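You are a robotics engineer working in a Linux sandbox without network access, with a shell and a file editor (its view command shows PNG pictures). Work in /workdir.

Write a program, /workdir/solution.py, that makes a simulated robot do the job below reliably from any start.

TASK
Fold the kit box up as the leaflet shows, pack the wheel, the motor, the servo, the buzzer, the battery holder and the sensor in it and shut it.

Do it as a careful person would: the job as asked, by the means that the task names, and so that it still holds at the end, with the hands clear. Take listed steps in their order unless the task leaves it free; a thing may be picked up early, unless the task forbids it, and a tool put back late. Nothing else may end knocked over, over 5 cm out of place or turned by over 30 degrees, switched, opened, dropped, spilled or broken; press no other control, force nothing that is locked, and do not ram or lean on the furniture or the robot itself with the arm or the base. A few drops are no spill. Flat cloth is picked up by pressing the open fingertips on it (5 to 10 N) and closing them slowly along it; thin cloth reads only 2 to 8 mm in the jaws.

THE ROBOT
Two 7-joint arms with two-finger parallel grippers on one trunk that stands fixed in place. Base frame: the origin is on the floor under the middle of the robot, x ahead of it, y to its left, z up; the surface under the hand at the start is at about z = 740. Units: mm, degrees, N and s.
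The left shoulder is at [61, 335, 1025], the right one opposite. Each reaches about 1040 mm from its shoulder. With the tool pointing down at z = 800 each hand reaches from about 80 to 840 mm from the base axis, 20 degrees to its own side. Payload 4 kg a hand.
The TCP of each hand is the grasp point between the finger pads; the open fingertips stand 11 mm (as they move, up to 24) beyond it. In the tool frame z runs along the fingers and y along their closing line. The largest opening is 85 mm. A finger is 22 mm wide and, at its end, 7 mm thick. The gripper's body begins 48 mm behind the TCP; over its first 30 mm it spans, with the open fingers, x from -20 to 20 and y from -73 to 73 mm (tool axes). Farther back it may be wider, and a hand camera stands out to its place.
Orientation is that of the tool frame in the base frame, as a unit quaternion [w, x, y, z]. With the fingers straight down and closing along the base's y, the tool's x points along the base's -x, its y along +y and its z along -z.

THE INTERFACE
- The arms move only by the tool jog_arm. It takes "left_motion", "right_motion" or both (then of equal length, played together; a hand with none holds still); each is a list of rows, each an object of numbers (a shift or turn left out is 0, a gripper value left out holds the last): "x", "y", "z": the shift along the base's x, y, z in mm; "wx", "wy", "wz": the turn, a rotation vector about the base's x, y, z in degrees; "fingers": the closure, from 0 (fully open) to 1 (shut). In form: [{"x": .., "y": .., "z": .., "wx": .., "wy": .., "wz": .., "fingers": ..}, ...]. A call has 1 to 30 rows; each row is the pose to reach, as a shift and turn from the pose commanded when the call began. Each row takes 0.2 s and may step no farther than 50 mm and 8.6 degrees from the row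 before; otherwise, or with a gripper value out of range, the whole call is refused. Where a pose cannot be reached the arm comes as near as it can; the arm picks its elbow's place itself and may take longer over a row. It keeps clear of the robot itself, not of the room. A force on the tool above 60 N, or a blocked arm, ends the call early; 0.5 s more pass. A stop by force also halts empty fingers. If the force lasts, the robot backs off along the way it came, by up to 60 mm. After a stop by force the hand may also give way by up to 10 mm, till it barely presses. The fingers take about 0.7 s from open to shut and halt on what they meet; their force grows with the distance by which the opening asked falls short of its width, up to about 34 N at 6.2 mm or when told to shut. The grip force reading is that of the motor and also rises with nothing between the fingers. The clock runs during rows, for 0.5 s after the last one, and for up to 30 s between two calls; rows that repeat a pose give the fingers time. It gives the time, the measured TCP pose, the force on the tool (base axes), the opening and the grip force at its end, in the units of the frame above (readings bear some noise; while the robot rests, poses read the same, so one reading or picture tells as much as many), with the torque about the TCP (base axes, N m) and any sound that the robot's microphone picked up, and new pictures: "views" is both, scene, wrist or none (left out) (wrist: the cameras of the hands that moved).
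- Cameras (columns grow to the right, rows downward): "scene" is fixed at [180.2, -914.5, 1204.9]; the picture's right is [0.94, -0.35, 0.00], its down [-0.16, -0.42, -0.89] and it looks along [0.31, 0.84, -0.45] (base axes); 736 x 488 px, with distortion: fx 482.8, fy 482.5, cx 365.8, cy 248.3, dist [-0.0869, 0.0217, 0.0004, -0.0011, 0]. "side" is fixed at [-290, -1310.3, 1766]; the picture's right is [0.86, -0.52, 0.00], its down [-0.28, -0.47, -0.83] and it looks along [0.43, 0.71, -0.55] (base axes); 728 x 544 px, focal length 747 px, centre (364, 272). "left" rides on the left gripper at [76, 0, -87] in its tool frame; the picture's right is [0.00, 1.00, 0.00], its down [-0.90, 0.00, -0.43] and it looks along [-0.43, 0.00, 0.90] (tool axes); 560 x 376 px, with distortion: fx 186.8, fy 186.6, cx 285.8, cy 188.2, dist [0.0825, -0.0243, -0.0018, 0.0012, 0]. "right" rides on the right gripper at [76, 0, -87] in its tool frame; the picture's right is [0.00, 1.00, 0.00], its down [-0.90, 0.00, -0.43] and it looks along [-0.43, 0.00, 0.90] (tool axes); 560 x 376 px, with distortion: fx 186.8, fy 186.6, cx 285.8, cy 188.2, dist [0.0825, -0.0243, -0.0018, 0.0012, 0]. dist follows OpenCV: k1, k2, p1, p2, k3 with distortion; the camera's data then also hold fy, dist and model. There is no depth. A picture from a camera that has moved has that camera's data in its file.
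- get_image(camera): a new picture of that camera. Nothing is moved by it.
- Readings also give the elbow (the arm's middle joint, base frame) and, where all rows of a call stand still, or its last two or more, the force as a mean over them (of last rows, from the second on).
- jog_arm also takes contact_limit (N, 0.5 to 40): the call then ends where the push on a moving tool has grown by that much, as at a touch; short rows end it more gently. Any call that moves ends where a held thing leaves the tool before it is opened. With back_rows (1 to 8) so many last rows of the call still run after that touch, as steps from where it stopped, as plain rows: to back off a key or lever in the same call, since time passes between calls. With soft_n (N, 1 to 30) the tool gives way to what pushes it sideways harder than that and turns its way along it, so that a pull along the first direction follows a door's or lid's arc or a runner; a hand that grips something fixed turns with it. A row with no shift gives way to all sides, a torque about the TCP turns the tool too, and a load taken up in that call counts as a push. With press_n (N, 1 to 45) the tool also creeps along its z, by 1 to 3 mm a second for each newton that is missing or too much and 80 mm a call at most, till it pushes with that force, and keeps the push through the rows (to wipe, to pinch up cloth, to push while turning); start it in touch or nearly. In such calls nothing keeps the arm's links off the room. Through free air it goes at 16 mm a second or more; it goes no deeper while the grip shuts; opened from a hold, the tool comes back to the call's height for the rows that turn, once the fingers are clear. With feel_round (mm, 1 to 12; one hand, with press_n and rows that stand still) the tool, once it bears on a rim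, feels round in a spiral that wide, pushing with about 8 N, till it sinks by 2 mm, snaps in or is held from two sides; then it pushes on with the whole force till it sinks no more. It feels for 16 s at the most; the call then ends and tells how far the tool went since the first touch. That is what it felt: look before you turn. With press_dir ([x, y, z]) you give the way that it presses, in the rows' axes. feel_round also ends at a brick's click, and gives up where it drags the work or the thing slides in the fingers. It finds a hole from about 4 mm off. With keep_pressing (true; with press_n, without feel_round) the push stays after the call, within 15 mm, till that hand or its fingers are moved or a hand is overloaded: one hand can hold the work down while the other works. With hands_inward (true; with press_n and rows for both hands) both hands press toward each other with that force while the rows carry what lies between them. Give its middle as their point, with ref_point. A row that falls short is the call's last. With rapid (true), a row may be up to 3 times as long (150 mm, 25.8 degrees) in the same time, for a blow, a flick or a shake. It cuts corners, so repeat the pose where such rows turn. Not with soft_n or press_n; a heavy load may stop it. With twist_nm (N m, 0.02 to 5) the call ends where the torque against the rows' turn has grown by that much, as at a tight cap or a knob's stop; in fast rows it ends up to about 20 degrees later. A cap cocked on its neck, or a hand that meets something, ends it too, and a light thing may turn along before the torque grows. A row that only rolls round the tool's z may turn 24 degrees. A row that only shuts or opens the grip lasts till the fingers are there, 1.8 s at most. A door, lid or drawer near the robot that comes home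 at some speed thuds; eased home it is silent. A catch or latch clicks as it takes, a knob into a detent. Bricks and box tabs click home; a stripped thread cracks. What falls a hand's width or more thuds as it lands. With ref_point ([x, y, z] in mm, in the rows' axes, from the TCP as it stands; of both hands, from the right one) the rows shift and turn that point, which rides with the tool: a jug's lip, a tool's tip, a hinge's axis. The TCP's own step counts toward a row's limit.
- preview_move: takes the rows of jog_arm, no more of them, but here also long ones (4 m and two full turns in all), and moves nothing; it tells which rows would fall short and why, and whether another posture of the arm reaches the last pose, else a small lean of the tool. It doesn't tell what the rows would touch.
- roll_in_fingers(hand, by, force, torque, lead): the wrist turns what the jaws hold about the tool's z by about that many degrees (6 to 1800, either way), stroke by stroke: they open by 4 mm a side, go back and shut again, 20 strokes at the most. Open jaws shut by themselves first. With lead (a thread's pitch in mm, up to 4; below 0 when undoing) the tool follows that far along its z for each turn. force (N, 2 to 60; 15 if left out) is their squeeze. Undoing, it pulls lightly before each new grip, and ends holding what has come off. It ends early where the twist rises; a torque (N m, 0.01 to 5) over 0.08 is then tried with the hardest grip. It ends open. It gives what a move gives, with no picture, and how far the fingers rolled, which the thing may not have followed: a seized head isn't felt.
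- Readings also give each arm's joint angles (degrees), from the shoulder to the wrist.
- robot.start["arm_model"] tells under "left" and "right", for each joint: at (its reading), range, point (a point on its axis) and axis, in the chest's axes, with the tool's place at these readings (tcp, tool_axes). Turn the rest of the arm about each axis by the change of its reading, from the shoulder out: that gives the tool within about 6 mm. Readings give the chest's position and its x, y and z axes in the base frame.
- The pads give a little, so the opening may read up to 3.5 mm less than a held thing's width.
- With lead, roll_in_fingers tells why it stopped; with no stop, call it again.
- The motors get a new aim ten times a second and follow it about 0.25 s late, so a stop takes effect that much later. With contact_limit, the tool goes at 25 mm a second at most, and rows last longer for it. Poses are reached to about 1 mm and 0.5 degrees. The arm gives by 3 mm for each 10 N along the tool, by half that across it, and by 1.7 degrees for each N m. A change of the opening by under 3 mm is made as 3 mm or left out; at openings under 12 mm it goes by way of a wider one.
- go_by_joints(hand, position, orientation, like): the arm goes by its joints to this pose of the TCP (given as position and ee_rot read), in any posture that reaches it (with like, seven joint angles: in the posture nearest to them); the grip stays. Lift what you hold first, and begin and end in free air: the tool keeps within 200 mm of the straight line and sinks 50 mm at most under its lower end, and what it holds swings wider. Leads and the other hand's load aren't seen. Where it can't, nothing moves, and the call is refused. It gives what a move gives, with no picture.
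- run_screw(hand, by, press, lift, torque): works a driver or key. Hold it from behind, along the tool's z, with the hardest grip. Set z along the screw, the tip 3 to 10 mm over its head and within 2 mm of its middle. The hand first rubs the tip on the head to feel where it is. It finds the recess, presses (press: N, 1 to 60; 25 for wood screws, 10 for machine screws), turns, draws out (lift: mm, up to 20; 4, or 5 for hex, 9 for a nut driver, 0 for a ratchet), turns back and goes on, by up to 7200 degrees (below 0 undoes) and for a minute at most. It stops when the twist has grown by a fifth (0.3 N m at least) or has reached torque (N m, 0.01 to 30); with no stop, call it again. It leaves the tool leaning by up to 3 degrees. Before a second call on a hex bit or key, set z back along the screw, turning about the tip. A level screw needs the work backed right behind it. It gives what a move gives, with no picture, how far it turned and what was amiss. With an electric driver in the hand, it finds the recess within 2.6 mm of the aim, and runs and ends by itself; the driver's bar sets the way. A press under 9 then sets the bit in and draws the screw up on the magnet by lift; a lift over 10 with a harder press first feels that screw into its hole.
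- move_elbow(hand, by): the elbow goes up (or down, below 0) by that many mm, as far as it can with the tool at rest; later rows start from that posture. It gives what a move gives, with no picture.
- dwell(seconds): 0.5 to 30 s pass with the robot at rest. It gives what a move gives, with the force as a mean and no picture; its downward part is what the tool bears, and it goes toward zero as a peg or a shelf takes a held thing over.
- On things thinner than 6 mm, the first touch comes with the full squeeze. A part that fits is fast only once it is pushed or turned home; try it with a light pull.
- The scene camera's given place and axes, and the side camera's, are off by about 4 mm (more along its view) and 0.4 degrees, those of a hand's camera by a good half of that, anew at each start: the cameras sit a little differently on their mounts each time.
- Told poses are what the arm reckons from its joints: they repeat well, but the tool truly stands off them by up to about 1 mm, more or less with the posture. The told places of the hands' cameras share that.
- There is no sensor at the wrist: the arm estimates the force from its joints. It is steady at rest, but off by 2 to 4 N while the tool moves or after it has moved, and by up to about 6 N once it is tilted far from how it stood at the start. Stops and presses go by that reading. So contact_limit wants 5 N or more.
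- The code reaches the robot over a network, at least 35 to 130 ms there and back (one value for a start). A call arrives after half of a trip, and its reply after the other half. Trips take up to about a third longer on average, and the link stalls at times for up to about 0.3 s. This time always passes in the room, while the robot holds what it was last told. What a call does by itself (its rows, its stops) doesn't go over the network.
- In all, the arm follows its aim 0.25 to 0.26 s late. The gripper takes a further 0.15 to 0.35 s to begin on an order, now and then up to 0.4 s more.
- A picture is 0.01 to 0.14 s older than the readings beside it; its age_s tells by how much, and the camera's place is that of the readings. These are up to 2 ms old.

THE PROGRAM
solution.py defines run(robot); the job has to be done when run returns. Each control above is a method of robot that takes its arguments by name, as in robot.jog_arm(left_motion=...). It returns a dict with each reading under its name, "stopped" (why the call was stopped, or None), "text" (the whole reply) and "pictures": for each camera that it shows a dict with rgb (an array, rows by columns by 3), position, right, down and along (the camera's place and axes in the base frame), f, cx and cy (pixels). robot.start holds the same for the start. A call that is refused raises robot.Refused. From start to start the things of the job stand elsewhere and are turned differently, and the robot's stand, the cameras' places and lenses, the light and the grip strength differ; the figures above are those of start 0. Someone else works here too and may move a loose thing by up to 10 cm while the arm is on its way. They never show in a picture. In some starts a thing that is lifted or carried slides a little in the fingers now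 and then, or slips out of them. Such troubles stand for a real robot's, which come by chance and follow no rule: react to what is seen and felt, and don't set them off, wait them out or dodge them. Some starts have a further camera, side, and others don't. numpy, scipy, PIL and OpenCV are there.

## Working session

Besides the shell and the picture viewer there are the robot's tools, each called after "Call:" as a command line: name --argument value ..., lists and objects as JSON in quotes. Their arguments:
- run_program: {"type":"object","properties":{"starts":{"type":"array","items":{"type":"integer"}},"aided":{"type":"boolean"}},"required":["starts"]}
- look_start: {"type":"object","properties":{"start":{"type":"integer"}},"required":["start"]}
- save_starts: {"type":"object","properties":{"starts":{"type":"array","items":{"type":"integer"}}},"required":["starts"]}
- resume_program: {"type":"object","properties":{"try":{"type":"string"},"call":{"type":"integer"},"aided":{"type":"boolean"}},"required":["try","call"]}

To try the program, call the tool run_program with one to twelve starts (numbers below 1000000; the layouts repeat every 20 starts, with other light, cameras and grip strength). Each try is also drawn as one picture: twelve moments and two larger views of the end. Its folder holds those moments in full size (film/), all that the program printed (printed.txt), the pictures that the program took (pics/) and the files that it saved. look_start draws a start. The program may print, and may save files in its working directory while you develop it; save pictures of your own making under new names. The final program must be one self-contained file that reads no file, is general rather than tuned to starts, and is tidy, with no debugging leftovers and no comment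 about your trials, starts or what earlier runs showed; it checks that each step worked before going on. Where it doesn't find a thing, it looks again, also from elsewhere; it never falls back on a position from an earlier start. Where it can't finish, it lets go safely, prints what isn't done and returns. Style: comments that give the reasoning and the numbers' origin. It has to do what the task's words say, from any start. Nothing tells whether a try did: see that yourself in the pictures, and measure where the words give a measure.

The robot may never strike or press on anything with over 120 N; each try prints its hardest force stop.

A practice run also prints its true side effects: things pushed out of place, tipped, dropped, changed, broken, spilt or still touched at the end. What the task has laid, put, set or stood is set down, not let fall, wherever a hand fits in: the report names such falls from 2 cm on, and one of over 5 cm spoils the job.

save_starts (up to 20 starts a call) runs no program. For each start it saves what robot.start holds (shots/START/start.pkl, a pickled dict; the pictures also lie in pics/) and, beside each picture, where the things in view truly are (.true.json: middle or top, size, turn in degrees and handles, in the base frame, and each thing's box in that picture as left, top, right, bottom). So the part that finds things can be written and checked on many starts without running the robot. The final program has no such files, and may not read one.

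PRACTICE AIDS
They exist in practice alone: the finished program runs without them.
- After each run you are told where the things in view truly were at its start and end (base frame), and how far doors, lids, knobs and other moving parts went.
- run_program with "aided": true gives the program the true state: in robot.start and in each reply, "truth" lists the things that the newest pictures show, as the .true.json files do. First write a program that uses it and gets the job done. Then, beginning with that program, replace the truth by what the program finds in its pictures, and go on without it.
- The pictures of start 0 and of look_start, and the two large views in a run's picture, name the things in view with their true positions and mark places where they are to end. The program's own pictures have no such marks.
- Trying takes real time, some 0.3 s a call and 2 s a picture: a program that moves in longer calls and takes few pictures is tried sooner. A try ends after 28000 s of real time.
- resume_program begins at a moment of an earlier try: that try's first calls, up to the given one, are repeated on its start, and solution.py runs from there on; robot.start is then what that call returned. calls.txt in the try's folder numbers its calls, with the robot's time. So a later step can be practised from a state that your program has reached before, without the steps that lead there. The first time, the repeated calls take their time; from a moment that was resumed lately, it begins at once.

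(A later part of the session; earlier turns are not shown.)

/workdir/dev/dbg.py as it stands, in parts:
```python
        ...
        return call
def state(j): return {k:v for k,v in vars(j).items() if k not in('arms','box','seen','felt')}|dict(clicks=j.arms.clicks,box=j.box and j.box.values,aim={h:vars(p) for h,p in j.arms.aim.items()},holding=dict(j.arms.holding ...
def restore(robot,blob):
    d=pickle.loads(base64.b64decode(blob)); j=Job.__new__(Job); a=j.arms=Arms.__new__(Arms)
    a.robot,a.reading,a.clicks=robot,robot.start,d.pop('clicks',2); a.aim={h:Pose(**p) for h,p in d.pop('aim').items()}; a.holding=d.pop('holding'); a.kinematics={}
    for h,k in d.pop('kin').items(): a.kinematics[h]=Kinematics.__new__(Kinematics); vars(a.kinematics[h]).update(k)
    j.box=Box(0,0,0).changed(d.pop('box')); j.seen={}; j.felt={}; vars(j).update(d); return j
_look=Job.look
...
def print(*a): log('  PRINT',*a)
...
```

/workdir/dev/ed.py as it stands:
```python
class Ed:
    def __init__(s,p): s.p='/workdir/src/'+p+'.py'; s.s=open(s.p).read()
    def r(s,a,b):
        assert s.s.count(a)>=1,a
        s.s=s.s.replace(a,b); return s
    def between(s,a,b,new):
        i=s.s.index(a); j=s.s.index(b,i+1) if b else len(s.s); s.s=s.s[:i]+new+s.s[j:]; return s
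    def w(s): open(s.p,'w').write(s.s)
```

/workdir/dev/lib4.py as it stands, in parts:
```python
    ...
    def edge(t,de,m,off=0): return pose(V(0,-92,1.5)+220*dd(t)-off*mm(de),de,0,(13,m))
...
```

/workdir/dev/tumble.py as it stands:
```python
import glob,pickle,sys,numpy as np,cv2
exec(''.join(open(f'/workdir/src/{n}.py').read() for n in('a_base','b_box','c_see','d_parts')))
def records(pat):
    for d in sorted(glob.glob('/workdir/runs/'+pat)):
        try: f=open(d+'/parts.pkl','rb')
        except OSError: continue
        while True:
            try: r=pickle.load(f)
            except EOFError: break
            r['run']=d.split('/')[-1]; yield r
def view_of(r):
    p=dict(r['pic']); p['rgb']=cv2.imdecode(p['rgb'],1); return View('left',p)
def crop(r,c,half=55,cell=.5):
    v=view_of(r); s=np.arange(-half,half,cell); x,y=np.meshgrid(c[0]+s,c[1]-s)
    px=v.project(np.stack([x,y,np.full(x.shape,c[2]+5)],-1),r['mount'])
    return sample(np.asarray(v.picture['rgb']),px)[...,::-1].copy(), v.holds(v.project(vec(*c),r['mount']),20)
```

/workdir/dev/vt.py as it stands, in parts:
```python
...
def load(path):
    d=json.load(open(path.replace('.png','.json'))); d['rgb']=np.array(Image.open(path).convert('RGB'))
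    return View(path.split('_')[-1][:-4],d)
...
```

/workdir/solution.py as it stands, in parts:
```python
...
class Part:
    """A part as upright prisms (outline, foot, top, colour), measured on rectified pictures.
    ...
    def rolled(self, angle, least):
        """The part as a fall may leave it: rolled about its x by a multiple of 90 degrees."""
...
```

Call:
run_program --starts '[501,503,505,507,510,512,516,519]' --aided true

```text
start 501: the program ran to its end; ended at 911 s after 392 calls; force stops 0; side effects: none; picture: runs/108_start501/film.png
truly, at the start (base frame, mm): kit box middle [423.0, -122.0, 741.0], turned 162.0 degrees; wheel middle [346.0, 313.0, 758.0], turned 53.0 degrees; kit box inside top [422.0, -124.0, 743.0], turned 162.0 degrees; motor middle [420.0, 260.0, 760.0], turned 145.0 degrees; servo middle [468.0, 323.0, 759.0], turned 140.0 degrees; buzzer middle [396.0, 381.0, 758.0], turned 138.0 degrees; battery holder middle [497.0, 202.0, 758.0], turned 141.0 degrees; sensor middle [545.0, 267.0, 758.0], turned 146.0 degrees; kit box left front ear middle [576.0, -47.0, 741.0], turned to -0.0 degrees (shut 90.0, open 0.0); kit box left side middle [540.0, -159.0, 741.0], turned to 0.0 degrees (shut 90.0, open 0.0); kit box front wall middle [459.0, -9.0, 741.0], turned to -0.0 degrees (shut 90.0, open 0.0); box leaflet middle [764.0, -117.0, 873.0], turned -105.0 degrees; kit box wall top middle [468.0, 19.0, 741.0], turned to -0.0 degrees (shut 90.0, open 0.0); kit box inner wall middle [476.0, 47.0, 741.0], turned to -0.0 degrees (shut 90.0, open 0.0); goods board middle [451.0, 287.0, 744.0], turned 53.0 degrees; kit box left back ear middle [504.0, -271.0, 741.0], turned to 0.0 degrees (shut 90.0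, open 0.0)
truly, at the end (base frame, mm): kit box middle [457.0, -196.0, 741.0], turned 180.0 degrees; wheel middle [346.0, 313.0, 758.0], turned 53.0 degrees; kit box inside top [457.0, -198.0, 743.0], turned 180.0 degrees; motor middle [420.0, 260.0, 760.0], turned 145.0 degrees; servo middle [468.0, 323.0, 759.0], turned 140.0 degrees; buzzer middle [396.0, 381.0, 758.0], turned 138.0 degrees; battery holder middle [457.0, -236.0, 752.0], turned 90.0 degrees; sensor middle [545.0, 267.0, 758.0], turned 146.0 degrees; kit box lid flap middle [457.0, -463.0, 895.0], turned to 58.9 degrees (shut 90.0, open 0.0); kit box right back ear middle [390.0, -284.0, 768.0], turned to 90.4 degrees (shut 90.0, open 0.0); kit box left back ear middle [525.0, -285.0, 768.0], turned to 90.3 degrees (shut 90.0, open 0.0); kit box wall top middle [458.0, -108.0, 794.0], turned to 93.7 degrees (shut 90.0, open 0.0); kit box right side middle [361.0, -196.0, 768.0], turned to 89.7 degrees (shut 90.0, open 0.0); kit box left side middle [554.0, -197.0, 768.0], turned to 89.7 degrees (shut 90.0, open 0.0); kit box back wall middle [457.0, -314.0, 749.0], turned to 16.5 degrees (shut 90.0, open 0.0); kit box inner wall middle [458.0, -112.0, 768.0], turned to 85.5 degrees (shut 90.0, open 0.0)
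truly, parts that move: kit box left front ear turns from 90 (shut) to 0 (open) degrees: -0 at the start, -56.9 to 156.1 on the way, 89.6 at the end; kit box left side turns from 90 (shut) to 0 (open) degrees: 0 at the start, 0 to 154.4 on the way, 89.7 at the end; kit box front wall turns from 90 (shut) to 0 (open) degrees: -0 at the start, -0 to 90.5 on the way, 89.5 at the end; kit box wall top turns from 90 (shut) to 0 (open) degrees: -0 at the start, -0 to 98.3 on the way, 93.7 at the end; kit box inner wall turns from 90 (shut) to 0 (open) degrees: -0 at the start, -0.3 to 108.5 on the way, 85.5 at the end; kit box left back ear turns from 90 (shut) to 0 (open) degrees: 0 at the start, -56.8 to 156.5 on the way, 90.3 at the end; kit box back wall turns from 90 (shut) to 0 (open) degrees: -0 at the start, -0 to 16.5 on the way, 16.5 at the end; kit box right side turns from 90 (shut) to 0 (open) degrees: 0 at the start, 0 to 147.8 on the way, 89.7 at the end

start 503: the program ran to its end; ended at 844 s after 356 calls; force stops 0; side effects: none; picture: runs/108_start503/film.png
truly, at the start (base frame, mm): kit box middle [512.0, -100.0, 741.0], turned -167.0 degrees; wheel middle [406.0, 249.0, 758.0], turned 89.0 degrees; kit box inside top [512.0, -102.0, 743.0], turned -167.0 degrees; motor middle [497.0, 249.0, 760.0], turned -179.0 degrees; servo middle [499.0, 328.0, 759.0], turned 176.0 degrees; buzzer middle [407.0, 333.0, 758.0], turned 174.0 degrees; battery holder middle [594.0, 248.0, 758.0], turned 177.0 degrees; sensor middle [595.0, 328.0, 758.0], turned -178.0 degrees; goods board middle [506.0, 289.0, 744.0], turned 89.0 degrees; kit box front wall middle [486.0, 15.0, 741.0], turned to -0.0 degrees (shut 90.0, open 0.0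); kit box right side middle [392.0, -127.0, 741.0], turned to 0.0 degrees (shut 90.0, open 0.0); kit box right front ear middle [366.0, -12.0, 741.0], turned to -0.0 degrees (shut 90.0, open 0.0); kit box wall top middle [479.0, 45.0, 741.0], turned to -0.0 degrees (shut 90.0, open 0.0); kit box inner wall middle [473.0, 73.0, 741.0], turned to -0.0 degrees (shut 90.0, open 0.0); kit box left side middle [632.0, -73.0, 741.0], turned to 0.0 degrees (shut 90.0, open 0.0); kit box back wall middle [538.0, -215.0, 741.0], turned to -0.0 degrees (shut 90.0, open 0.0)
truly, at the end (base frame, mm): kit box middle [458.0, -197.0, 741.0], turned -180.0 degrees; wheel middle [406.0, 249.0, 758.0], turned 89.0 degrees; kit box inside top [458.0, -198.0, 743.0], turned -180.0 degrees; motor middle [497.0, 249.0, 760.0], turned -179.0 degrees; servo middle [499.0, 328.0, 759.0], turned 176.0 degrees; buzzer middle [407.0, 333.0, 758.0], turned 174.0 degrees; battery holder middle [460.0, -238.0, 752.0], turned 90.0 degrees; sensor middle [595.0, 328.0, 758.0], turned -178.0 degrees; kit box left back ear middle [526.0, -285.0, 768.0], turned to 89.9 degrees (shut 90.0, open 0.0); kit box right back ear middle [391.0, -285.0, 768.0], turned to 90.2 degrees (shut 90.0, open 0.0); kit box lid flap middle [459.0, -448.0, 910.0], turned to 59.6 degrees (shut 90.0, open 0.0); kit box wall top middle [458.0, -108.0, 794.0], turned to 94.2 degrees (shut 90.0, open 0.0); kit box left side middle [555.0, -196.0, 768.0], turned to 89.8 degrees (shut 90.0, open 0.0); kit box right side middle [362.0, -197.0, 768.0], turned to 89.7 degrees (shut 90.0, open 0.0); kit box back wall middle [459.0, -313.0, 751.0], turned to 21.2 degrees (shut 90.0, open 0.0); kit box lid middle [459.0, -396.0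, 825.0], turned to 26.4 degrees (shut 90.0, open 0.0)
truly, parts that move: kit box front wall turns from 90 (shut) to 0 (open) degrees: -0 at the start, -0 to 90.6 on the way, 89.5 at the end; kit box right side turns from 90 (shut) to 0 (open) degrees: 0 at the start, 0 to 148.8 on the way, 89.7 at the end; kit box right front ear turns from 90 (shut) to 0 (open) degrees: -0 at the start, -36.2 to 156.5 on the way, 89.6 at the end; kit box wall top turns from 90 (shut) to 0 (open) degrees: -0 at the start, -0 to 98.3 on the way, 94.2 at the end; kit box inner wall turns from 90 (shut) to 0 (open) degrees: -0 at the start, -0 to 109.3 on the way, 85 at the end; kit box left side turns from 90 (shut) to 0 (open) degrees: 0 at the start, 0 to 153.5 on the way, 89.8 at the end; kit box back wall turns from 90 (shut) to 0 (open) degrees: -0 at the start, -0 to 21.2 on the way, 21.2 at the end; kit box left front ear turns from 90 (shut) to 0 (open) degrees: -0 at the start, -53.4 to 156.2 on the way, 89.6 at the end

start 505: the program ran to its end; ended at 909 s after 389 calls; force stops 0; side effects: none; picture: runs/108_start505/film.png
truly, at the start (base frame, mm): kit box middle [447.0, -119.0, 741.0], turned 173.0 degrees; wheel middle [591.0, 248.0, 758.0], turned -94.0 degrees; kit box inside top [447.0, -121.0, 743.0], turned 173.0 degrees; motor middle [500.0, 252.0, 760.0], turned -2.0 degrees; servo middle [494.0, 173.0, 759.0], turned -7.0 degrees; buzzer middle [585.0, 164.0, 758.0], turned -9.0 degrees; battery holder middle [403.0, 259.0, 758.0], turned -6.0 degrees; sensor middle [398.0, 179.0, 758.0], turned -1.0 degrees; kit box front wall middle [461.0, -1.0, 741.0], turned to -0.0 degrees (shut 90.0, open 0.0); kit box wall top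 middle [464.0, 28.0, 741.0], turned to -0.0 degrees (shut 90.0, open 0.0); kit box left side middle [569.0, -133.0, 741.0], turned to 0.0 degrees (shut 90.0, open 0.0); kit box right side middle [325.0, -105.0, 741.0], turned to 0.0 degrees (shut 90.0, open 0.0); kit box inner wall middle [467.0, 57.0, 741.0], turned to -0.0 degrees (shut 90.0, open 0.0); kit box left front ear middle [583.0, -16.0, 741.0], turned to -0.0 degrees (shut 90.0, open 0.0); kit box back wall middle [434.0, -236.0, 741.0], turned to -0.0 degrees (shut 90.0, open 0.0); kit box right front ear middle [338.0, 12.0, 741.0], turned to -0.0 degrees (shut 90.0, open 0.0)
truly, at the end (base frame, mm): kit box middle [458.0, -198.0, 741.0], turned 180.0 degrees; wheel middle [591.0, 248.0, 758.0], turned -94.0 degrees; kit box inside top [458.0, -200.0, 743.0], turned 180.0 degrees; motor middle [500.0, 252.0, 760.0], turned -2.0 degrees; servo middle [494.0, 173.0, 759.0], turned -7.0 degrees; buzzer middle [585.0, 164.0, 758.0], turned -9.0 degrees; battery holder middle [457.0, -237.0, 760.0], turned -90.0 degrees; sensor middle [398.0, 179.0, 758.0], turned -1.0 degrees; kit box lid flap middle [457.0, -453.0, 906.0], turned to 59.5 degrees (shut 90.0, open 0.0); kit box right back ear middle [390.0, -286.0, 768.0], turned to 90.4 degrees (shut 90.0, open 0.0); kit box left back ear middle [525.0, -286.0, 768.0], turned to 90.1 degrees (shut 90.0, open 0.0); kit box wall top middle [458.0, -110.0, 794.0], turned to 93.9 degrees (shut 90.0, open 0.0); kit box right side middle [361.0, -198.0, 768.0], turned to 89.7 degrees (shut 90.0, open 0.0); kit box left side middle [554.0, -198.0, 768.0], turned to 89.8 degrees (shut 90.0, open 0.0); kit box back wall middle [457.0, -315.0, 751.0], turned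 to 19.9 degrees (shut 90.0, open 0.0); kit box inner wall middle [458.0, -113.0, 768.0], turned to 85.3 degrees (shut 90.0, open 0.0)
truly, parts that move: kit box front wall turns from 90 (shut) to 0 (open) degrees: -0 at the start, -0 to 90.6 on the way, 89.5 at the end; kit box wall top turns from 90 (shut) to 0 (open) degrees: -0 at the start, -0 to 98.6 on the way, 93.9 at the end; kit box left side turns from 90 (shut) to 0 (open) degrees: 0 at the start, 0 to 151.9 on the way, 89.8 at the end; kit box right side turns from 90 (shut) to 0 (open) degrees: 0 at the start, 0 to 147.3 on the way, 89.7 at the end; kit box inner wall turns from 90 (shut) to 0 (open) degrees: -0 at the start, -0.3 to 109 on the way, 85.3 at the end; kit box left front ear turns from 90 (shut) to 0 (open) degrees: -0 at the start, -47.7 to 156.4 on the way, 89.6 at the end; kit box back wall turns from 90 (shut) to 0 (open) degrees: -0 at the start, -0 to 19.9 on the way, 19.9 at the end; kit box right front ear turns from 90 (shut) to 0 (open) degrees: -0 at the start, -29.3 to 156.3 on the way, 89.6 at the end

start 507: the program ran to its end; ended at 959 s after 378 calls; force stops 0; side effects: kit battery was dropped, not set down; battery holder was let fall 8 cm into its place; picture: runs/108_start507/film.png
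truly, at the start (base frame, mm): kit box middle [488.0, -133.0, 741.0], turned -162.0 degrees; wheel middle [500.0, 175.0, 758.0], turned 168.0 degrees; kit box inside top [489.0, -134.0, 743.0], turned -162.0 degrees; motor middle [517.0, 265.0, 760.0], turned -100.0 degrees; servo middle [439.0, 282.0, 759.0], turned -105.0 degrees; buzzer middle [417.0, 193.0, 758.0], turned -107.0 degrees; battery holder middle [537.0, 360.0, 758.0], turned -104.0 degrees; sensor middle [458.0, 376.0, 758.0], turned -99.0 degrees; goods board middle [479.0, 282.0, 744.0], turned 168.0 degrees; kit box right front ear middle [335.0, -60.0, 741.0], turned to -0.0 degrees (shut 90.0, open 0.0); kit box wall top middle [442.0, 8.0, 741.0], turned to -0.0 degrees (shut 90.0, open 0.0); kit box inner wall middle [432.0, 36.0, 741.0], turned to -0.0 degrees (shut 90.0, open 0.0); kit box front wall middle [451.0, -20.0, 741.0], turned to -0.0 degrees (shut 90.0, open 0.0); kit box right side middle [372.0, -171.0, 741.0], turned to 0.0 degrees (shut 90.0, open 0.0); kit box left front ear middle [568.0, 18.0, 741.0], turned to -0.0 degrees (shut 90.0, open 0.0); kit box left side middle [605.0, -94.0, 741.0], turned to 0.0 degrees (shut 90.0, open 0.0)
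truly, at the end (base frame, mm): kit box middle [457.0, -197.0, 741.0], turned 180.0 degrees; wheel middle [500.0, 175.0, 758.0], turned 168.0 degrees; kit box inside top [457.0, -199.0, 743.0], turned 180.0 degrees; motor middle [517.0, 265.0, 760.0], turned -100.0 degrees; servo middle [439.0, 282.0, 759.0], turned -105.0 degrees; buzzer middle [417.0, 193.0, 758.0], turned -107.0 degrees; battery holder middle [425.0, -88.0, 757.0], turned 177.0 degrees; sensor middle [458.0, 376.0, 758.0], turned -99.0 degrees; kit box lid flap middle [455.0, -456.0, 902.0], turned to 59.3 degrees (shut 90.0, open 0.0); kit box wall top middle [457.0, -108.0, 794.0], turned to 91.3 degrees (shut 90.0, open 0.0); kit box inner wall middle [457.0, -112.0, 768.0], turned to 87.9 degrees (shut 90.0, open 0.0); kit box front wall middle [457.0, -105.0, 768.0], turned to 89.5 degrees (shut 90.0, open 0.0); kit box right front ear middle [390.0, -108.0, 768.0], turned to 89.6 degrees (shut 90.0, open 0.0); kit box left front ear middle [525.0, -109.0, 768.0], turned to 89.6 degrees (shut 90.0, open 0.0); kit box right side middle [360.0, -196.0, 768.0], turned to 89.4 degrees (shut 90.0, open 0.0); kit box left side middle [553.0, -198.0, 768.0], turned to 89.6 degrees (shut 90.0, open 0.0)
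truly, parts that move: kit box right front ear turns from 90 (shut) to 0 (open) degrees: -0 at the start, -32.4 to 156.5 on the way, 89.6 at the end; kit box wall top turns from 90 (shut) to 0 (open) degrees: -0 at the start, -0 to 98.7 on the way, 91.3 at the end; kit box inner wall turns from 90 (shut) to 0 (open) degrees: -0 at the start, -0.4 to 109.4 on the way, 87.9 at the end; kit box front wall turns from 90 (shut) to 0 (open) degrees: -0 at the start, -0 to 90.6 on the way, 89.5 at the end; kit box right side turns from 90 (shut) to 0 (open) degrees: 0 at the start, 0 to 148 on the way, 89.4 at the end; kit box left front ear turns from 90 (shut) to 0 (open) degrees: -0 at the start, -46 to 156.6 on the way, 89.6 at the end; kit box left side turns from 90 (shut) to 0 (open) degrees: 0 at the start, 0 to 151.5 on the way, 89.6 at the end; kit box back wall turns from 90 (shut) to 0 (open) degrees: -0 at the start, -0 to 18.9 on the way, 18.9 at the end

start 510: the program ran to its end; ended at 816 s after 355 calls; force stops 0; side effects: none; picture: runs/108_start510/film.png
truly, at the start (base frame, mm): kit box middle [521.0, -98.0, 741.0], turned 179.0 degrees; wheel middle [602.0, 301.0, 758.0], turned -77.0 degrees; kit box inside top [521.0, -100.0, 743.0], turned 179.0 degrees; motor middle [513.0, 278.0, 760.0], turned 15.0 degrees; servo middle [531.0, 201.0, 759.0], turned 10.0 degrees; buzzer middle [621.0, 219.0, 758.0], turned 8.0 degrees; battery holder middle [419.0, 256.0, 758.0], turned 11.0 degrees; sensor middle [438.0, 178.0, 758.0], turned 16.0 degrees; goods board middle [514.0, 237.0, 744.0], turned -77.0 degrees; kit box right side middle [398.0, -95.0, 741.0], turned to 0.0 degrees (shut 90.0, open 0.0); kit box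 right front ear middle [401.0, 22.0, 741.0], turned to -0.0 degrees (shut 90.0, open 0.0); kit box front wall middle [524.0, 20.0, 741.0], turned to -0.0 degrees (shut 90.0, open 0.0); kit box right back ear middle [395.0, -213.0, 741.0], turned to 0.0 degrees (shut 90.0, open 0.0); kit box wall top middle [525.0, 50.0, 741.0], turned to -0.0 degrees (shut 90.0, open 0.0); kit box back wall middle [518.0, -216.0, 741.0], turned to -0.0 degrees (shut 90.0, open 0.0); kit box inner wall middle [526.0, 79.0, 741.0], turned to -0.0 degrees (shut 90.0, open 0.0)
truly, at the end (base frame, mm): kit box middle [461.0, -198.0, 741.0], turned 180.0 degrees; wheel middle [602.0, 301.0, 758.0], turned -77.0 degrees; kit box inside top [461.0, -200.0, 743.0], turned 180.0 degrees; motor middle [513.0, 278.0, 760.0], turned 15.0 degrees; servo middle [531.0, 201.0, 759.0], turned 10.0 degrees; buzzer middle [621.0, 219.0, 758.0], turned 8.0 degrees; battery holder middle [460.0, -239.0, 752.0], turned -90.0 degrees; sensor middle [438.0, 178.0, 758.0], turned 16.0 degrees; kit box lid flap middle [459.0, -470.0, 889.0], turned to 58.9 degrees (shut 90.0, open 0.0); kit box right back ear middle [393.0, -286.0, 768.0], turned to 90.5 degrees (shut 90.0, open 0.0); kit box left back ear middle [528.0, -287.0, 768.0], turned to 89.8 degrees (shut 90.0, open 0.0); kit box wall top middle [461.0, -110.0, 794.0], turned to 92.6 degrees (shut 90.0, open 0.0); kit box right side middle [364.0, -198.0, 768.0], turned to 89.5 degrees (shut 90.0, open 0.0); kit box left side middle [557.0, -199.0, 768.0], turned to 89.5 degrees (shut 90.0, open 0.0); kit box back wall middle [460.0, -316.0, 748.0], turned to 15.0 degrees (shut 90.0, open 0.0); kit box inner wall middle [461.0, -114.0, 768.0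], turned to 86.6 degrees (shut 90.0, open 0.0)
truly, parts that move: kit box right side turns from 90 (shut) to 0 (open) degrees: 0 at the start, 0 to 148.2 on the way, 89.5 at the end; kit box right front ear turns from 90 (shut) to 0 (open) degrees: -0 at the start, -33.6 to 156.4 on the way, 89.6 at the end; kit box front wall turns from 90 (shut) to 0 (open) degrees: -0 at the start, -0 to 90.6 on the way, 89.5 at the end; kit box right back ear turns from 90 (shut) to 0 (open) degrees: 0 at the start, -33.5 to 156.5 on the way, 90.5 at the end; kit box wall top turns from 90 (shut) to 0 (open) degrees: -0 at the start, -0 to 98.4 on the way, 92.6 at the end; kit box back wall turns from 90 (shut) to 0 (open) degrees: -0 at the start, -0 to 15 on the way, 15 at the end; kit box inner wall turns from 90 (shut) to 0 (open) degrees: -0 at the start, -0.7 to 107.3 on the way, 86.6 at the end; kit box left side turns from 90 (shut) to 0 (open) degrees: 0 at the start, 0 to 151.9 on the way, 89.5 at the end

start 512: the program ran to its end; ended at 899 s after 395 calls; force stops 0; side effects: none; picture: runs/108_start512/film.png
truly, at the start (base frame, mm): kit box middle [398.0, -117.0, 741.0], turned 180.0 degrees; wheel middle [494.0, 358.0, 758.0], turned -69.0 degrees; kit box inside top [398.0, -119.0, 743.0], turned 180.0 degrees; motor middle [409.0, 323.0, 760.0], turned 23.0 degrees; servo middle [438.0, 249.0, 759.0], turned 18.0 degrees; buzzer middle [525.0, 280.0, 758.0], turned 16.0 degrees; battery holder middle [320.0, 287.0, 758.0], turned 19.0 degrees; sensor middle [349.0, 213.0, 758.0], turned 24.0 degrees; kit box front wall middle [398.0, 1.0, 741.0], turned to -0.0 degrees (shut 90.0, open 0.0); kit box wall top middle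 [399.0, 31.0, 741.0], turned to -0.0 degrees (shut 90.0, open 0.0); kit box inner wall middle [399.0, 60.0, 741.0], turned to -0.0 degrees (shut 90.0, open 0.0); goods board middle [416.0, 282.0, 744.0], turned -69.0 degrees; kit box right front ear middle [275.0, 0.0, 741.0], turned to -0.0 degrees (shut 90.0, open 0.0); kit box left front ear middle [521.0, 0.0, 741.0], turned to -0.0 degrees (shut 90.0, open 0.0); kit box right side middle [275.0, -117.0, 741.0], turned to 0.0 degrees (shut 90.0, open 0.0); kit box left side middle [521.0, -118.0, 741.0], turned to 0.0 degrees (shut 90.0, open 0.0)
truly, at the end (base frame, mm): kit box middle [455.0, -198.0, 741.0], turned 180.0 degrees; wheel middle [494.0, 358.0, 758.0], turned -69.0 degrees; kit box inside top [455.0, -199.0, 743.0], turned 180.0 degrees; motor middle [409.0, 323.0, 760.0], turned 23.0 degrees; servo middle [438.0, 249.0, 759.0], turned 18.0 degrees; buzzer middle [525.0, 280.0, 758.0], turned 16.0 degrees; battery holder middle [455.0, -234.0, 752.0], turned -90.0 degrees; sensor middle [349.0, 213.0, 758.0], turned 24.0 degrees; kit box lid flap middle [452.0, -458.0, 900.0], turned to 59.0 degrees (shut 90.0, open 0.0); kit box left back ear middle [521.0, -286.0, 768.0], turned to 90.1 degrees (shut 90.0, open 0.0); kit box right back ear middle [386.0, -285.0, 768.0], turned to 89.9 degrees (shut 90.0, open 0.0); kit box wall top middle [455.0, -109.0, 794.0], turned to 93.7 degrees (shut 90.0, open 0.0); kit box left side middle [551.0, -198.0, 768.0], turned to 89.8 degrees (shut 90.0, open 0.0); kit box right side middle [358.0, -197.0, 768.0], turned to 89.7 degrees (shut 90.0, open 0.0); kit box back wall middle [454.0, -315.0, 750.0], turned to 17.9 degrees (shut 90.0, open 0.0);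 kit box inner wall middle [455.0, -113.0, 768.0], turned to 85.5 degrees (shut 90.0, open 0.0)
truly, parts that move: kit box front wall turns from 90 (shut) to 0 (open) degrees: -0 at the start, -0 to 90.5 on the way, 89.5 at the end; kit box wall top turns from 90 (shut) to 0 (open) degrees: -0 at the start, -0 to 97.7 on the way, 93.7 at the end; kit box inner wall turns from 90 (shut) to 0 (open) degrees: -0 at the start, -0.8 to 108.9 on the way, 85.5 at the end; kit box right front ear turns from 90 (shut) to 0 (open) degrees: -0 at the start, -32.1 to 155.2 on the way, 89.6 at the end; kit box left front ear turns from 90 (shut) to 0 (open) degrees: -0 at the start, -61 to 157.1 on the way, 89.6 at the end; kit box right side turns from 90 (shut) to 0 (open) degrees: 0 at the start, 0 to 147.9 on the way, 89.7 at the end; kit box left side turns from 90 (shut) to 0 (open) degrees: 0 at the start, 0 to 155.7 on the way, 89.8 at the end; kit box back wall turns from 90 (shut) to 0 (open) degrees: -0 at the start, -0 to 17.9 on the way, 17.9 at the end

start 516: the program ran to its end; ended at 832 s after 372 calls; force stops 0; side effects: none; picture: runs/108_start516/film.png
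truly, at the start (base frame, mm): kit box middle [382.0, -95.0, 741.0], turned 168.0 degrees; wheel middle [469.0, 286.0, 758.0], turned -84.0 degrees; kit box inside top [382.0, -97.0, 743.0], turned 168.0 degrees; motor middle [378.0, 275.0, 760.0], turned 8.0 degrees; servo middle [386.0, 196.0, 759.0], turned 3.0 degrees; buzzer middle [478.0, 203.0, 758.0], turned 1.0 degrees; battery holder middle [282.0, 265.0, 758.0], turned 4.0 degrees; sensor middle [291.0, 185.0, 758.0], turned 9.0 degrees; box leaflet middle [706.0, -183.0, 873.0], turned -82.0 degrees; kit box left side middle [502.0, -121.0, 741.0], turned to 0.0 degrees (shut 90.0, open 0.0); kit box left front ear middle [527.0, -6.0, 741.0], turned to -0.0 degrees (shut 90.0, open 0.0); kit box left back ear middle [478.0, -236.0, 741.0], turned to 0.0 degrees (shut 90.0, open 0.0); kit box front wall middle [407.0, 21.0, 741.0], turned to -0.0 degrees (shut 90.0, open 0.0); kit box wall top middle [413.0, 50.0, 741.0], turned to -0.0 degrees (shut 90.0, open 0.0); kit box back wall middle [357.0, -211.0, 741.0], turned to -0.0 degrees (shut 90.0, open 0.0); kit box inner wall middle [419.0, 79.0, 741.0], turned to -0.0 degrees (shut 90.0, open 0.0)
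truly, at the end (base frame, mm): kit box middle [449.0, -199.0, 741.0], turned 180.0 degrees; wheel middle [469.0, 286.0, 758.0], turned -84.0 degrees; kit box inside top [449.0, -201.0, 743.0], turned 180.0 degrees; motor middle [378.0, 275.0, 760.0], turned 8.0 degrees; servo middle [386.0, 196.0, 759.0], turned 3.0 degrees; buzzer middle [478.0, 203.0, 758.0], turned 1.0 degrees; battery holder middle [450.0, -238.0, 752.0], turned 90.0 degrees; sensor middle [291.0, 185.0, 758.0], turned 9.0 degrees; kit box lid flap middle [448.0, -460.0, 900.0], turned to 59.3 degrees (shut 90.0, open 0.0); kit box left back ear middle [516.0, -287.0, 768.0], turned to 90.2 degrees (shut 90.0, open 0.0); kit box right back ear middle [381.0, -287.0, 768.0], turned to 90.3 degrees (shut 90.0, open 0.0); kit box wall top middle [449.0, -110.0, 794.0], turned to 93.9 degrees (shut 90.0, open 0.0); kit box left side middle [546.0, -199.0, 768.0], turned to 89.7 degrees (shut 90.0, open 0.0); kit box right side middle [352.0, -198.0, 768.0], turned to 89.7 degrees (shut 90.0, open 0.0); kit box back wall middle [448.0, -316.0, 750.0], turned to 18.1 degrees (shut 90.0, open 0.0); kit box inner wall middle [449.0, -114.0, 768.0], turned to 85.3 degrees (shut 90.0, open 0.0)
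truly, parts that move: kit box left side turns from 90 (shut) to 0 (open) degrees: 0 at the start, 0 to 155.7 on the way, 89.7 at the end; kit box left front ear turns from 90 (shut) to 0 (open) degrees: -0 at the start, -61 to 156.7 on the way, 89.6 at the end; kit box left back ear turns from 90 (shut) to 0 (open) degrees: 0 at the start, -61 to 156.3 on the way, 90.2 at the end; kit box front wall turns from 90 (shut) to 0 (open) degrees: -0 at the start, -0 to 90.5 on the way, 89.5 at the end; kit box wall top turns from 90 (shut) to 0 (open) degrees: -0 at the start, -0.1 to 98.1 on the way, 93.9 at the end; kit box back wall turns from 90 (shut) to 0 (open) degrees: -0 at the start, -0 to 18.1 on the way, 18.1 at the end; kit box inner wall turns from 90 (shut) to 0 (open) degrees: -0 at the start, -0.6 to 108.6 on the way, 85.3 at the end; kit box right back ear turns from 90 (shut) to 0 (open) degrees: 0 at the start, -32.7 to 156.1 on the way, 90.3 at the end

start 519: the program ran to its end; ended at 816 s after 373 calls; force stops 0; side effects: none; picture: runs/108_start519/film.png
truly, at the start (base frame, mm): kit box middle [419.0, -126.0, 741.0], turned -168.0 degrees; wheel middle [415.0, 381.0, 758.0], turned -16.0 degrees; kit box inside top [419.0, -128.0, 743.0], turned -168.0 degrees; motor middle [393.0, 292.0, 760.0], turned 76.0 degrees; servo middle [469.0, 270.0, 759.0], turned 71.0 degrees; buzzer middle [496.0, 358.0, 758.0], turned 69.0 degrees; battery holder middle [367.0, 199.0, 758.0], turned 72.0 degrees; sensor middle [444.0, 177.0, 758.0], turned 77.0 degrees; goods board middle [429.0, 273.0, 744.0], turned -16.0 degrees; kit box wall top middle [389.0, 19.0, 741.0], turned to -0.0 degrees (shut 90.0, open 0.0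); kit box front wall middle [395.0, -10.0, 741.0], turned to -0.0 degrees (shut 90.0, open 0.0); kit box inner wall middle [383.0, 48.0, 741.0], turned to -0.0 degrees (shut 90.0, open 0.0); kit box right front ear middle [274.0, -36.0, 741.0], turned to -0.0 degrees (shut 90.0, open 0.0); kit box left front ear middle [515.0, 14.0, 741.0], turned to -0.0 degrees (shut 90.0, open 0.0); kit box right side middle [298.0, -151.0, 741.0], turned to 0.0 degrees (shut 90.0, open 0.0); kit box left side middle [539.0, -101.0, 741.0], turned to 0.0 degrees (shut 90.0, open 0.0)
truly, at the end (base frame, mm): kit box middle [457.0, -198.0, 741.0], turned 180.0 degrees; wheel middle [415.0, 381.0, 758.0], turned -16.0 degrees; kit box inside top [457.0, -200.0, 743.0], turned 180.0 degrees; motor middle [393.0, 292.0, 760.0], turned 76.0 degrees; servo middle [469.0, 270.0, 759.0], turned 71.0 degrees; buzzer middle [496.0, 358.0, 758.0], turned 69.0 degrees; battery holder middle [456.0, -240.0, 752.0], turned 0.0 degrees; sensor middle [444.0, 177.0, 758.0], turned 77.0 degrees; kit box left back ear middle [524.0, -287.0, 768.0], turned to 90.3 degrees (shut 90.0, open 0.0); kit box lid flap middle [455.0, -453.0, 907.0], turned to 59.7 degrees (shut 90.0, open 0.0); kit box right back ear middle [389.0, -286.0, 768.0], turned to 89.9 degrees (shut 90.0, open 0.0); kit box wall top middle [457.0, -110.0, 794.0], turned to 92.0 degrees (shut 90.0, open 0.0); kit box left side middle [553.0, -199.0, 768.0], turned to 89.4 degrees (shut 90.0, open 0.0); kit box right side middle [360.0, -198.0, 768.0], turned to 89.4 degrees (shut 90.0, open 0.0); kit box back wall middle [456.0, -315.0, 751.0], turned to 20.6 degrees (shut 90.0, open 0.0); kit box inner wall middle [457.0,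 -114.0, 768.0], turned to 87.2 degrees (shut 90.0, open 0.0)
truly, parts that move: kit box wall top turns from 90 (shut) to 0 (open) degrees: -0 at the start, -0.8 to 98.4 on the way, 92 at the end; kit box front wall turns from 90 (shut) to 0 (open) degrees: -0 at the start, -0 to 90.6 on the way, 89.5 at the end; kit box inner wall turns from 90 (shut) to 0 (open) degrees: -0 at the start, -1.3 to 109.1 on the way, 87.2 at the end; kit box right front ear turns from 90 (shut) to 0 (open) degrees: -0 at the start, -28.2 to 155.4 on the way, 89.6 at the end; kit box left front ear turns from 90 (shut) to 0 (open) degrees: -0 at the start, -53.2 to 156.3 on the way, 89.6 at the end; kit box right side turns from 90 (shut) to 0 (open) degrees: 0 at the start, 0 to 147 on the way, 89.4 at the end; kit box left side turns from 90 (shut) to 0 (open) degrees: 0 at the start, 0 to 153.4 on the way, 89.4 at the end; kit box back wall turns from 90 (shut) to 0 (open) degrees: -0 at the start, -0 to 20.6 on the way, 20.6 at the end
```

```bash
cd /workdir && tail -5 runs/108_start510/log.txt; for s in 505 507; do sed -n '/pack-bat/,$p' runs/108_start$s/log.txt | grep -v "^  File\|^    [a-z~]*[^r]" | cut -c1-150 | head -60; done
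```

```text
  File "solution.py", line 2030, in run
    S[name]=(spy.n,base64.b64encode(pickle.dumps(state(j))).decode()); pickle.dump(S,open('states.pkl','wb'))
                                    ~~~~~~~~~~~~^^^^^^^^^^
_pickle.PicklingError: Can't pickle <class '<run_path>.Part'>: import of module '<run_path>' failed

# pack-bat call 343 t=731 real 661
  see 352 bat r280 0.25 [402.0, 261.0] g9 err[-1.3, 1.6],-2 z9 tilt0
  see 352 whe r280 0.18 [591.0, 249.0] g9 err[-0.7, -0.3],1 z9 tilt0
  see 352 ser r280 0.27 [492.0, 174.0] g9 err[-1.6, 0.6],3 z9 tilt0
  see 352 mot r280 0.27 [500.0, 253.0] g9 err[-0.0, 1.0],0 z9 tilt0
  see 352 buz r280 0.20 [585.0, 164.0] g9 err[0.0, -0.3],1 z9 tilt0
  see 352 sen r280 0.25 [396.0, 179.0] g9 err[-1.6, -0.0],0 z9 tilt0
  see 355 bat r120 0.35 [403.0, 259.0] g9 err[-0.4, 0.4],-1 z9 tilt0
  gap 359 34.1
  TUMBLE 361
  PRINT The battery holder has slipped out of the fingers.
  look 368 458,-197,-0.1 d[-0.3, 1.7, 0.1] err[-0.3, 0.7, -0.1] q0.90 (flap 60)
  see 368 bat r100 NONE -0.26 ([500.0, -8.0, 757.0], 90) 
  see 371 bat r280 0.07 [498.0, -15.0] g0 err[-1.5, -7.5],-3 z0 tilt90
  see 374 bat r120 NONE -0.20 ([500.0, -8.0, 757.0], 90) 
  gap 378 18.0
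  STOP 383 stopped in row 22 (left hand): the force on the tool changed by as much as was asked; the commanded pose now l
  look 389 458,-197,-0.1 d[-0.2, 0.0, 0.0] err[-0.4, 0.7, -0.1] q0.92 (flap 60)
  see 389 bat r100 NONE -0.05 ([457.0, -237.0, 760.0], 90) 
  elbow 430.0
FAIL Traceback (most recent call last):
_pickle.PicklingError: Can't pickle <class '<run_path>.Part'>: import of module '<run_path>' failed

# pack-bat call 330 t=714 real 668
  STOP 333 stopped in row 3 (left hand): the held thing left the tool; the commanded pose is now the measured one
  see 340 bat r280 0.32 [536.0, 360.0] g9 err[0.4, -1.5],2 z9 tilt0
  see 340 whe r280 0.19 [500.0, 176.0] g9 err[0.8, -1.2],-1 z9 tilt0
  see 340 ser r280 0.28 [439.0, 283.0] g9 err[-1.1, -0.5],1 z9 tilt0
  see 340 mot r280 0.27 [516.0, 265.0] g9 err[0.3, -1.5],-1 z9 tilt0
  see 340 buz r280 0.17 [416.0, 192.0] g9 err[0.7, -0.5],-76 z9 tilt0
  see 340 sen r280 0.39 [458.0, 377.0] g9 err[-1.2, -0.6],0 z9 tilt0
  see 343 bat r120 0.29 [536.0, 360.0] g9 err[0.2, -1.0],1 z9 tilt0
  gap 347 34.1
  DROP 350 [17.0, 127.0] z 85
  gap 353 0.0
  PRINT The battery holder has slipped out of the fingers.
  look 357 456,-198,-0.5 d[-1.0, 1.2, 0.1] err[-1.0, -0.6, -0.5] q0.87
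  see 357 bat r100 NONE -0.24 ([425.0, -88.0, 757.0], 90) 
  see 360 bat r280 NONE -0.12 ([425.0, -88.0, 757.0], 90) 
  see 363 bat r280 NONE -0.16 ([425.0, -88.0, 757.0], 90) 
  see 366 bat r280 NONE -0.18 ([425.0, -88.0, 757.0], 90) 
  see 369 bat r280 NONE -0.15 ([425.0, -88.0, 757.0], 90) 
  see 372 bat r280 NONE -0.29 ([425.0, -88.0, 757.0], 90) 
FAIL the battery holder isn't to be seen
  gap 372 85.2
  gap 375 0.0
```

```bash
cd /workdir && sed -i "s/k not in('arms','box','seen','felt')/k not in('arms','box','seen','felt','handled')/; s/j.seen={}; j.felt={};/j.seen={}; j.felt={}; j.handled=set();/" dev/dbg.py && grep -A30 "see 357" runs/108_start507/log.txt | cut -c1-80 | head -24; python3 - <<'E'
exec(open('/workdir/dev/tumble.py').read())
R=[r for r in records('108_start507') if r['n']>=357]
ims=[np.asarray(view_of(r).picture['rgb'])[...,::-1][20:340,70:490] for r in R]
cv2.imwrite('/tmp/t.png',np.vstack([np.hstack(ims[:3]),np.hstack(ims[3:6])]))
E
```

```text
  see 357 bat r100 NONE -0.24 ([425.0, -88.0, 757.0], 90) 
    rolled h34 0.56 [539.0, -249.0] g3 
    rolled h18 0.42 [545.0, -257.0] g3 
    rolled h34 0.56 [539.0, -249.0] g3 
  see 360 bat r280 NONE -0.12 ([425.0, -88.0, 757.0], 90) 
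    rolled h34 0.44 [267.0, 155.0] g0 
    rolled h18 0.42 [254.0, 144.0] g0 
    rolled h34 0.45 [267.0, 155.0] g0 
  see 363 bat r280 NONE -0.16 ([425.0, -88.0, 757.0], 90) 
    rolled h34 0.58 [541.0, -223.0] g3 
    rolled h18 0.60 [269.0, 43.0] g0 
    rolled h34 0.58 [541.0, -223.0] g3 
  see 366 bat r280 NONE -0.18 ([425.0, -88.0, 757.0], 90) 
    rolled h34 0.40 [465.0, 356.0] g9 
    rolled h18 0.30 [428.0, 130.0] g9 
    rolled h34 0.40 [465.0, 356.0] g9 
  see 369 bat r280 NONE -0.15 ([425.0, -88.0, 757.0], 90) 
    rolled h34 0.54 [90.0, 374.0] g0 
    rolled h18 0.54 [255.0, 267.0] g0 
    rolled h34 0.55 [275.0, 435.0] g0 
  see 372 bat r280 NONE -0.29 ([425.0, -88.0, 757.0], 90) 
    rolled h34 0.71 [424.0, -89.0] g0 
    rolled h18 0.37 [326.0, -363.0] g9 
    rolled h34 0.70 [424.0, -90.0] g0 
```

View /tmp/t.png

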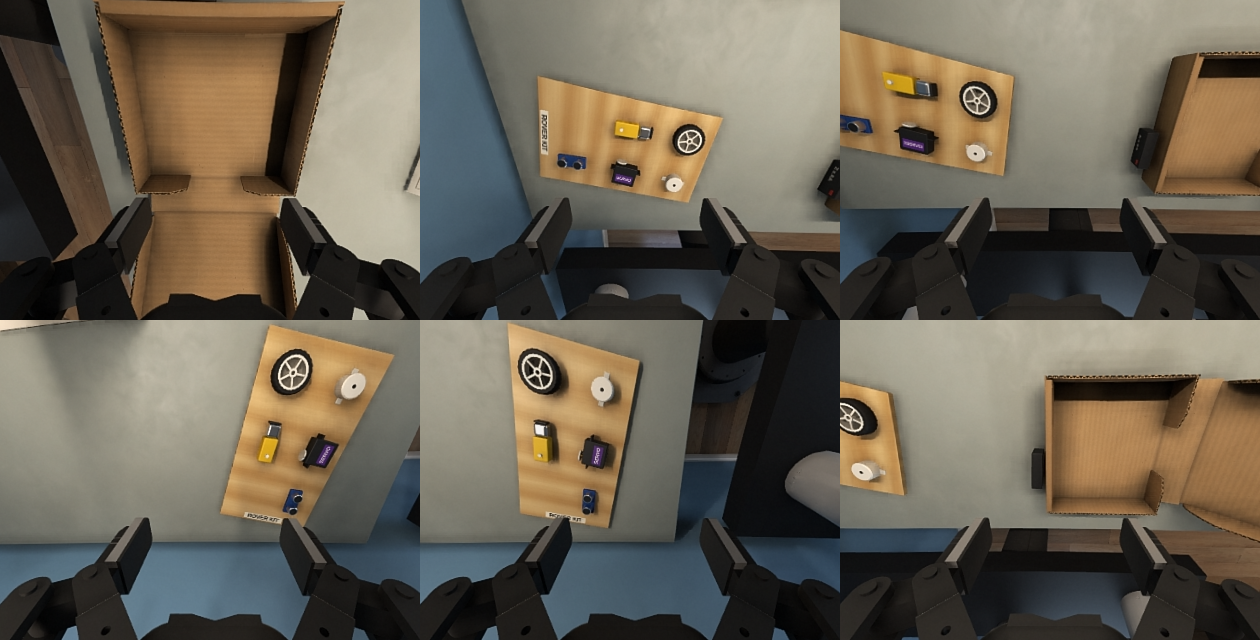

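```bash
cd /workdir; python3 - <<'E'
import pickle,numpy as np
O=sorted(pickle.load(open('/tmp/neg.pkl','rb')),key=lambda o:-o[2])
for o in O[:45]: print(o[0][:3],90*(o[1]+1),round(float(o[2]),2),o[3][-3:],o[5],o[6].round(),end=' | ')
E
grep -n "table\|edge" src/f_fold.py | head -20; grep -h "truly, at the start" -r runs/107*/ 2>/dev/null | head -0; python3 - <<'E'
import glob,json,numpy as np
X=[]
for f in glob.glob('/workdir/shots/*/pics/*.true.json'):
    T=json.load(open(f)); T=T.get('things',T) if isinstance(T,dict) else T
    for t in T:
        if t['name'] in('wheel','motor','servo','buzzer','sensor','battery holder'): X.append(t['centre'][:2])
X=np.array(X); print(X.min(0),X.max(0))
E
```

```text
buz 90 0.71 418 280 [381. 166.] | buz 90 0.7 418 280 [113. 299.] | buz 90 0.68 418 280 [384. 173.] | ser 90 0.67 418 280 [133. 296.] | buz 180 0.67 418 280 [100. 304.] | buz 90 0.66 406 280 [103. 290.] | buz 180 0.66 418 280 [373. 160.] | ser 90 0.65 406 280 [130. 292.] | sen 90 0.65 413 280 [393. 265.] | buz 180 0.65 413 280 [278. 236.] | ser 90 0.65 400 280 [447. 186.] | buz 180 0.65 406 280 [100. 305.] | whe 180 0.64 418 280 [ 98. 310.] | buz 180 0.64 413 280 [ 98. 301.] | buz 90 0.64 413 280 [187.  58.] | buz 90 0.64 415 280 [604.  13.] | whe 180 0.63 413 280 [ 99. 311.] | whe 90 0.63 415 280 [ 461. -205.] | buz 180 0.63 404 280 [102. 313.] | sen 90 0.63 t37 120 [328. 277.] | whe 180 0.63 406 280 [ 97. 308.] | buz 180 0.63 418 280 [380. 179.] | sen 90 0.62 404 120 [518. 325.] | ser 270 0.62 415 280 [ 460. -212.] | sen 90 0.62 308 120 [586. 226.] | sen 90 0.62 303 120 [585. 268.] | sen 90 0.61 t32 120 [382. 178.] | ser 180 0.61 404 280 [264. 149.] | buz 90 0.61 404 280 [187. -10.] | bat 180 0.61 406 280 [268.  40.] | ser 180 0.61 413 280 [262. 146.] | buz 90 0.6 418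 280 [594.  41.] | bat 180 0.6 404 280 [268.  42.] | bat 90 0.6 404 120 [539. 331.] | ser 180 0.6 406 280 [262. 146.] | sen 90 0.6 402 280 [569. 310.] | buz 180 0.6 415 280 [607.  -6.] | ser 180 0.59 413 280 [173. 422.] | ser 90 0.59 413 280 [110. 276.] | ser 180 0.59 400 280 [261. 149.] | sen 90 0.59 211 120 [624. 319.] | buz 180 0.59 415 280 [604.  12.] | buz 90 0.58 413 280 [292. 236.] | buz 90 0.58 314 120 [443. 413.] | bat 180 0.58 418 280 [168. 414.] | 31:    """Both fingertips' inner edges at two points of the YZ plane, the camera to the far side."""
49:    Leaning by 48 degrees, the fingers pass between the lid's edge and the wall's top.
62:    """Poses of the two fingertips, side by side along a panel's free edge."""
79:    def under(self, hinge, edge, angle, lean, below, beyond):
80:        """The fingers carrying the edge of a strip that stands `angle` up from its hinge.
82:        Their tips lie `below` the edge, and their faces press `beyond` it.
84:        length = edge - hinge
98:LOW = -0.5  # fingertips at this height graze the table, and so meet the whole of a card's edge
99:STAGGER = 8.0  # keeps the second finger off an edge, though the first gives way by some 4 mm
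101:FAIR_FIT = 0.4  # enough to go on with, as shade and the hands may hide edges
185:        # A panel seen edge on shows little either way; four more edge samples are real evidence.
216:                board = board_edge(box, views, mounts, min(self.first_x + 35, 450))
245:        The raised far side has freed 53 mm of the table, of which this takes 35.
301:    # ---- lifting an edge off the table
303:    def feel_edge(self, side, rake, edge):
304:        """Corrects the box's place by a touch on an edge, which is surer than the cameras' 3 mm."""
305:        touch = rake.at(edge - 4, LOW, other=(edge - 4 + STAGGER, LOW))
306:        self.move(side, rake.at(edge + 5, LOW, other=(edge + 5 + STAGGER, LOW)), touch, step=5)
309:        # Set askew, the finger meets the edge 1 mm before its middle gets there.
314:    def get_under(self, side, rake, edge, squeeze, rise):
[282. 137.] [654. 472.]
```

```bash
cd /workdir && python3 - <<'E'
import sys; sys.path.insert(0,'dev')
from ed import Ed
e=Ed('d_parts')
e.r('def rolled(self, angle, least):','def rolled(self, angle):').r('''        return Part(self.name, prisms, grips, self.slot, least)''','''        # Its other sides are plainer, so that other things score up to 0.65.
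        return Part(self.name, prisms, grips, self.slot, least=0.66)''')
e.r('''    within &= np.hypot(x - middle[0], y - middle[1]) <= reach
''','''    # What shows nearer than x = 200 is the robot's own stand, beyond the table's edge.
    within &= (np.hypot(x - middle[0], y - middle[1]) <= reach) & (x > 200)
''').w()
e=Ed('f_pack')
e.between('''            taken = [seen.place for seen''','''
        def merit''','''            taken = [seen.place for seen in self.seen.values()] + self.vacant
            found += [seek(part.rolled(angle), taken=taken) for angle in (90, 180, 270)]
''')
e.r('''        self.felt = {}  # where''','''        self.vacant = []  # places where a closer look has shown no part after all
        self.felt = {}  # where''')
e.r('''            print(f"The {part.name} isn't where it was seen.")
''','''            print(f"The {part.name} isn't where it was seen.")
            self.vacant.append(before.place)
''')
e.w()
E
sed -i "s/j.handled=set();/j.handled=set(); j.vacant=[];/" dev/dbg.py; ./mkd && cat dev/inject.py >> solution.py
```

```text
(no output)
```

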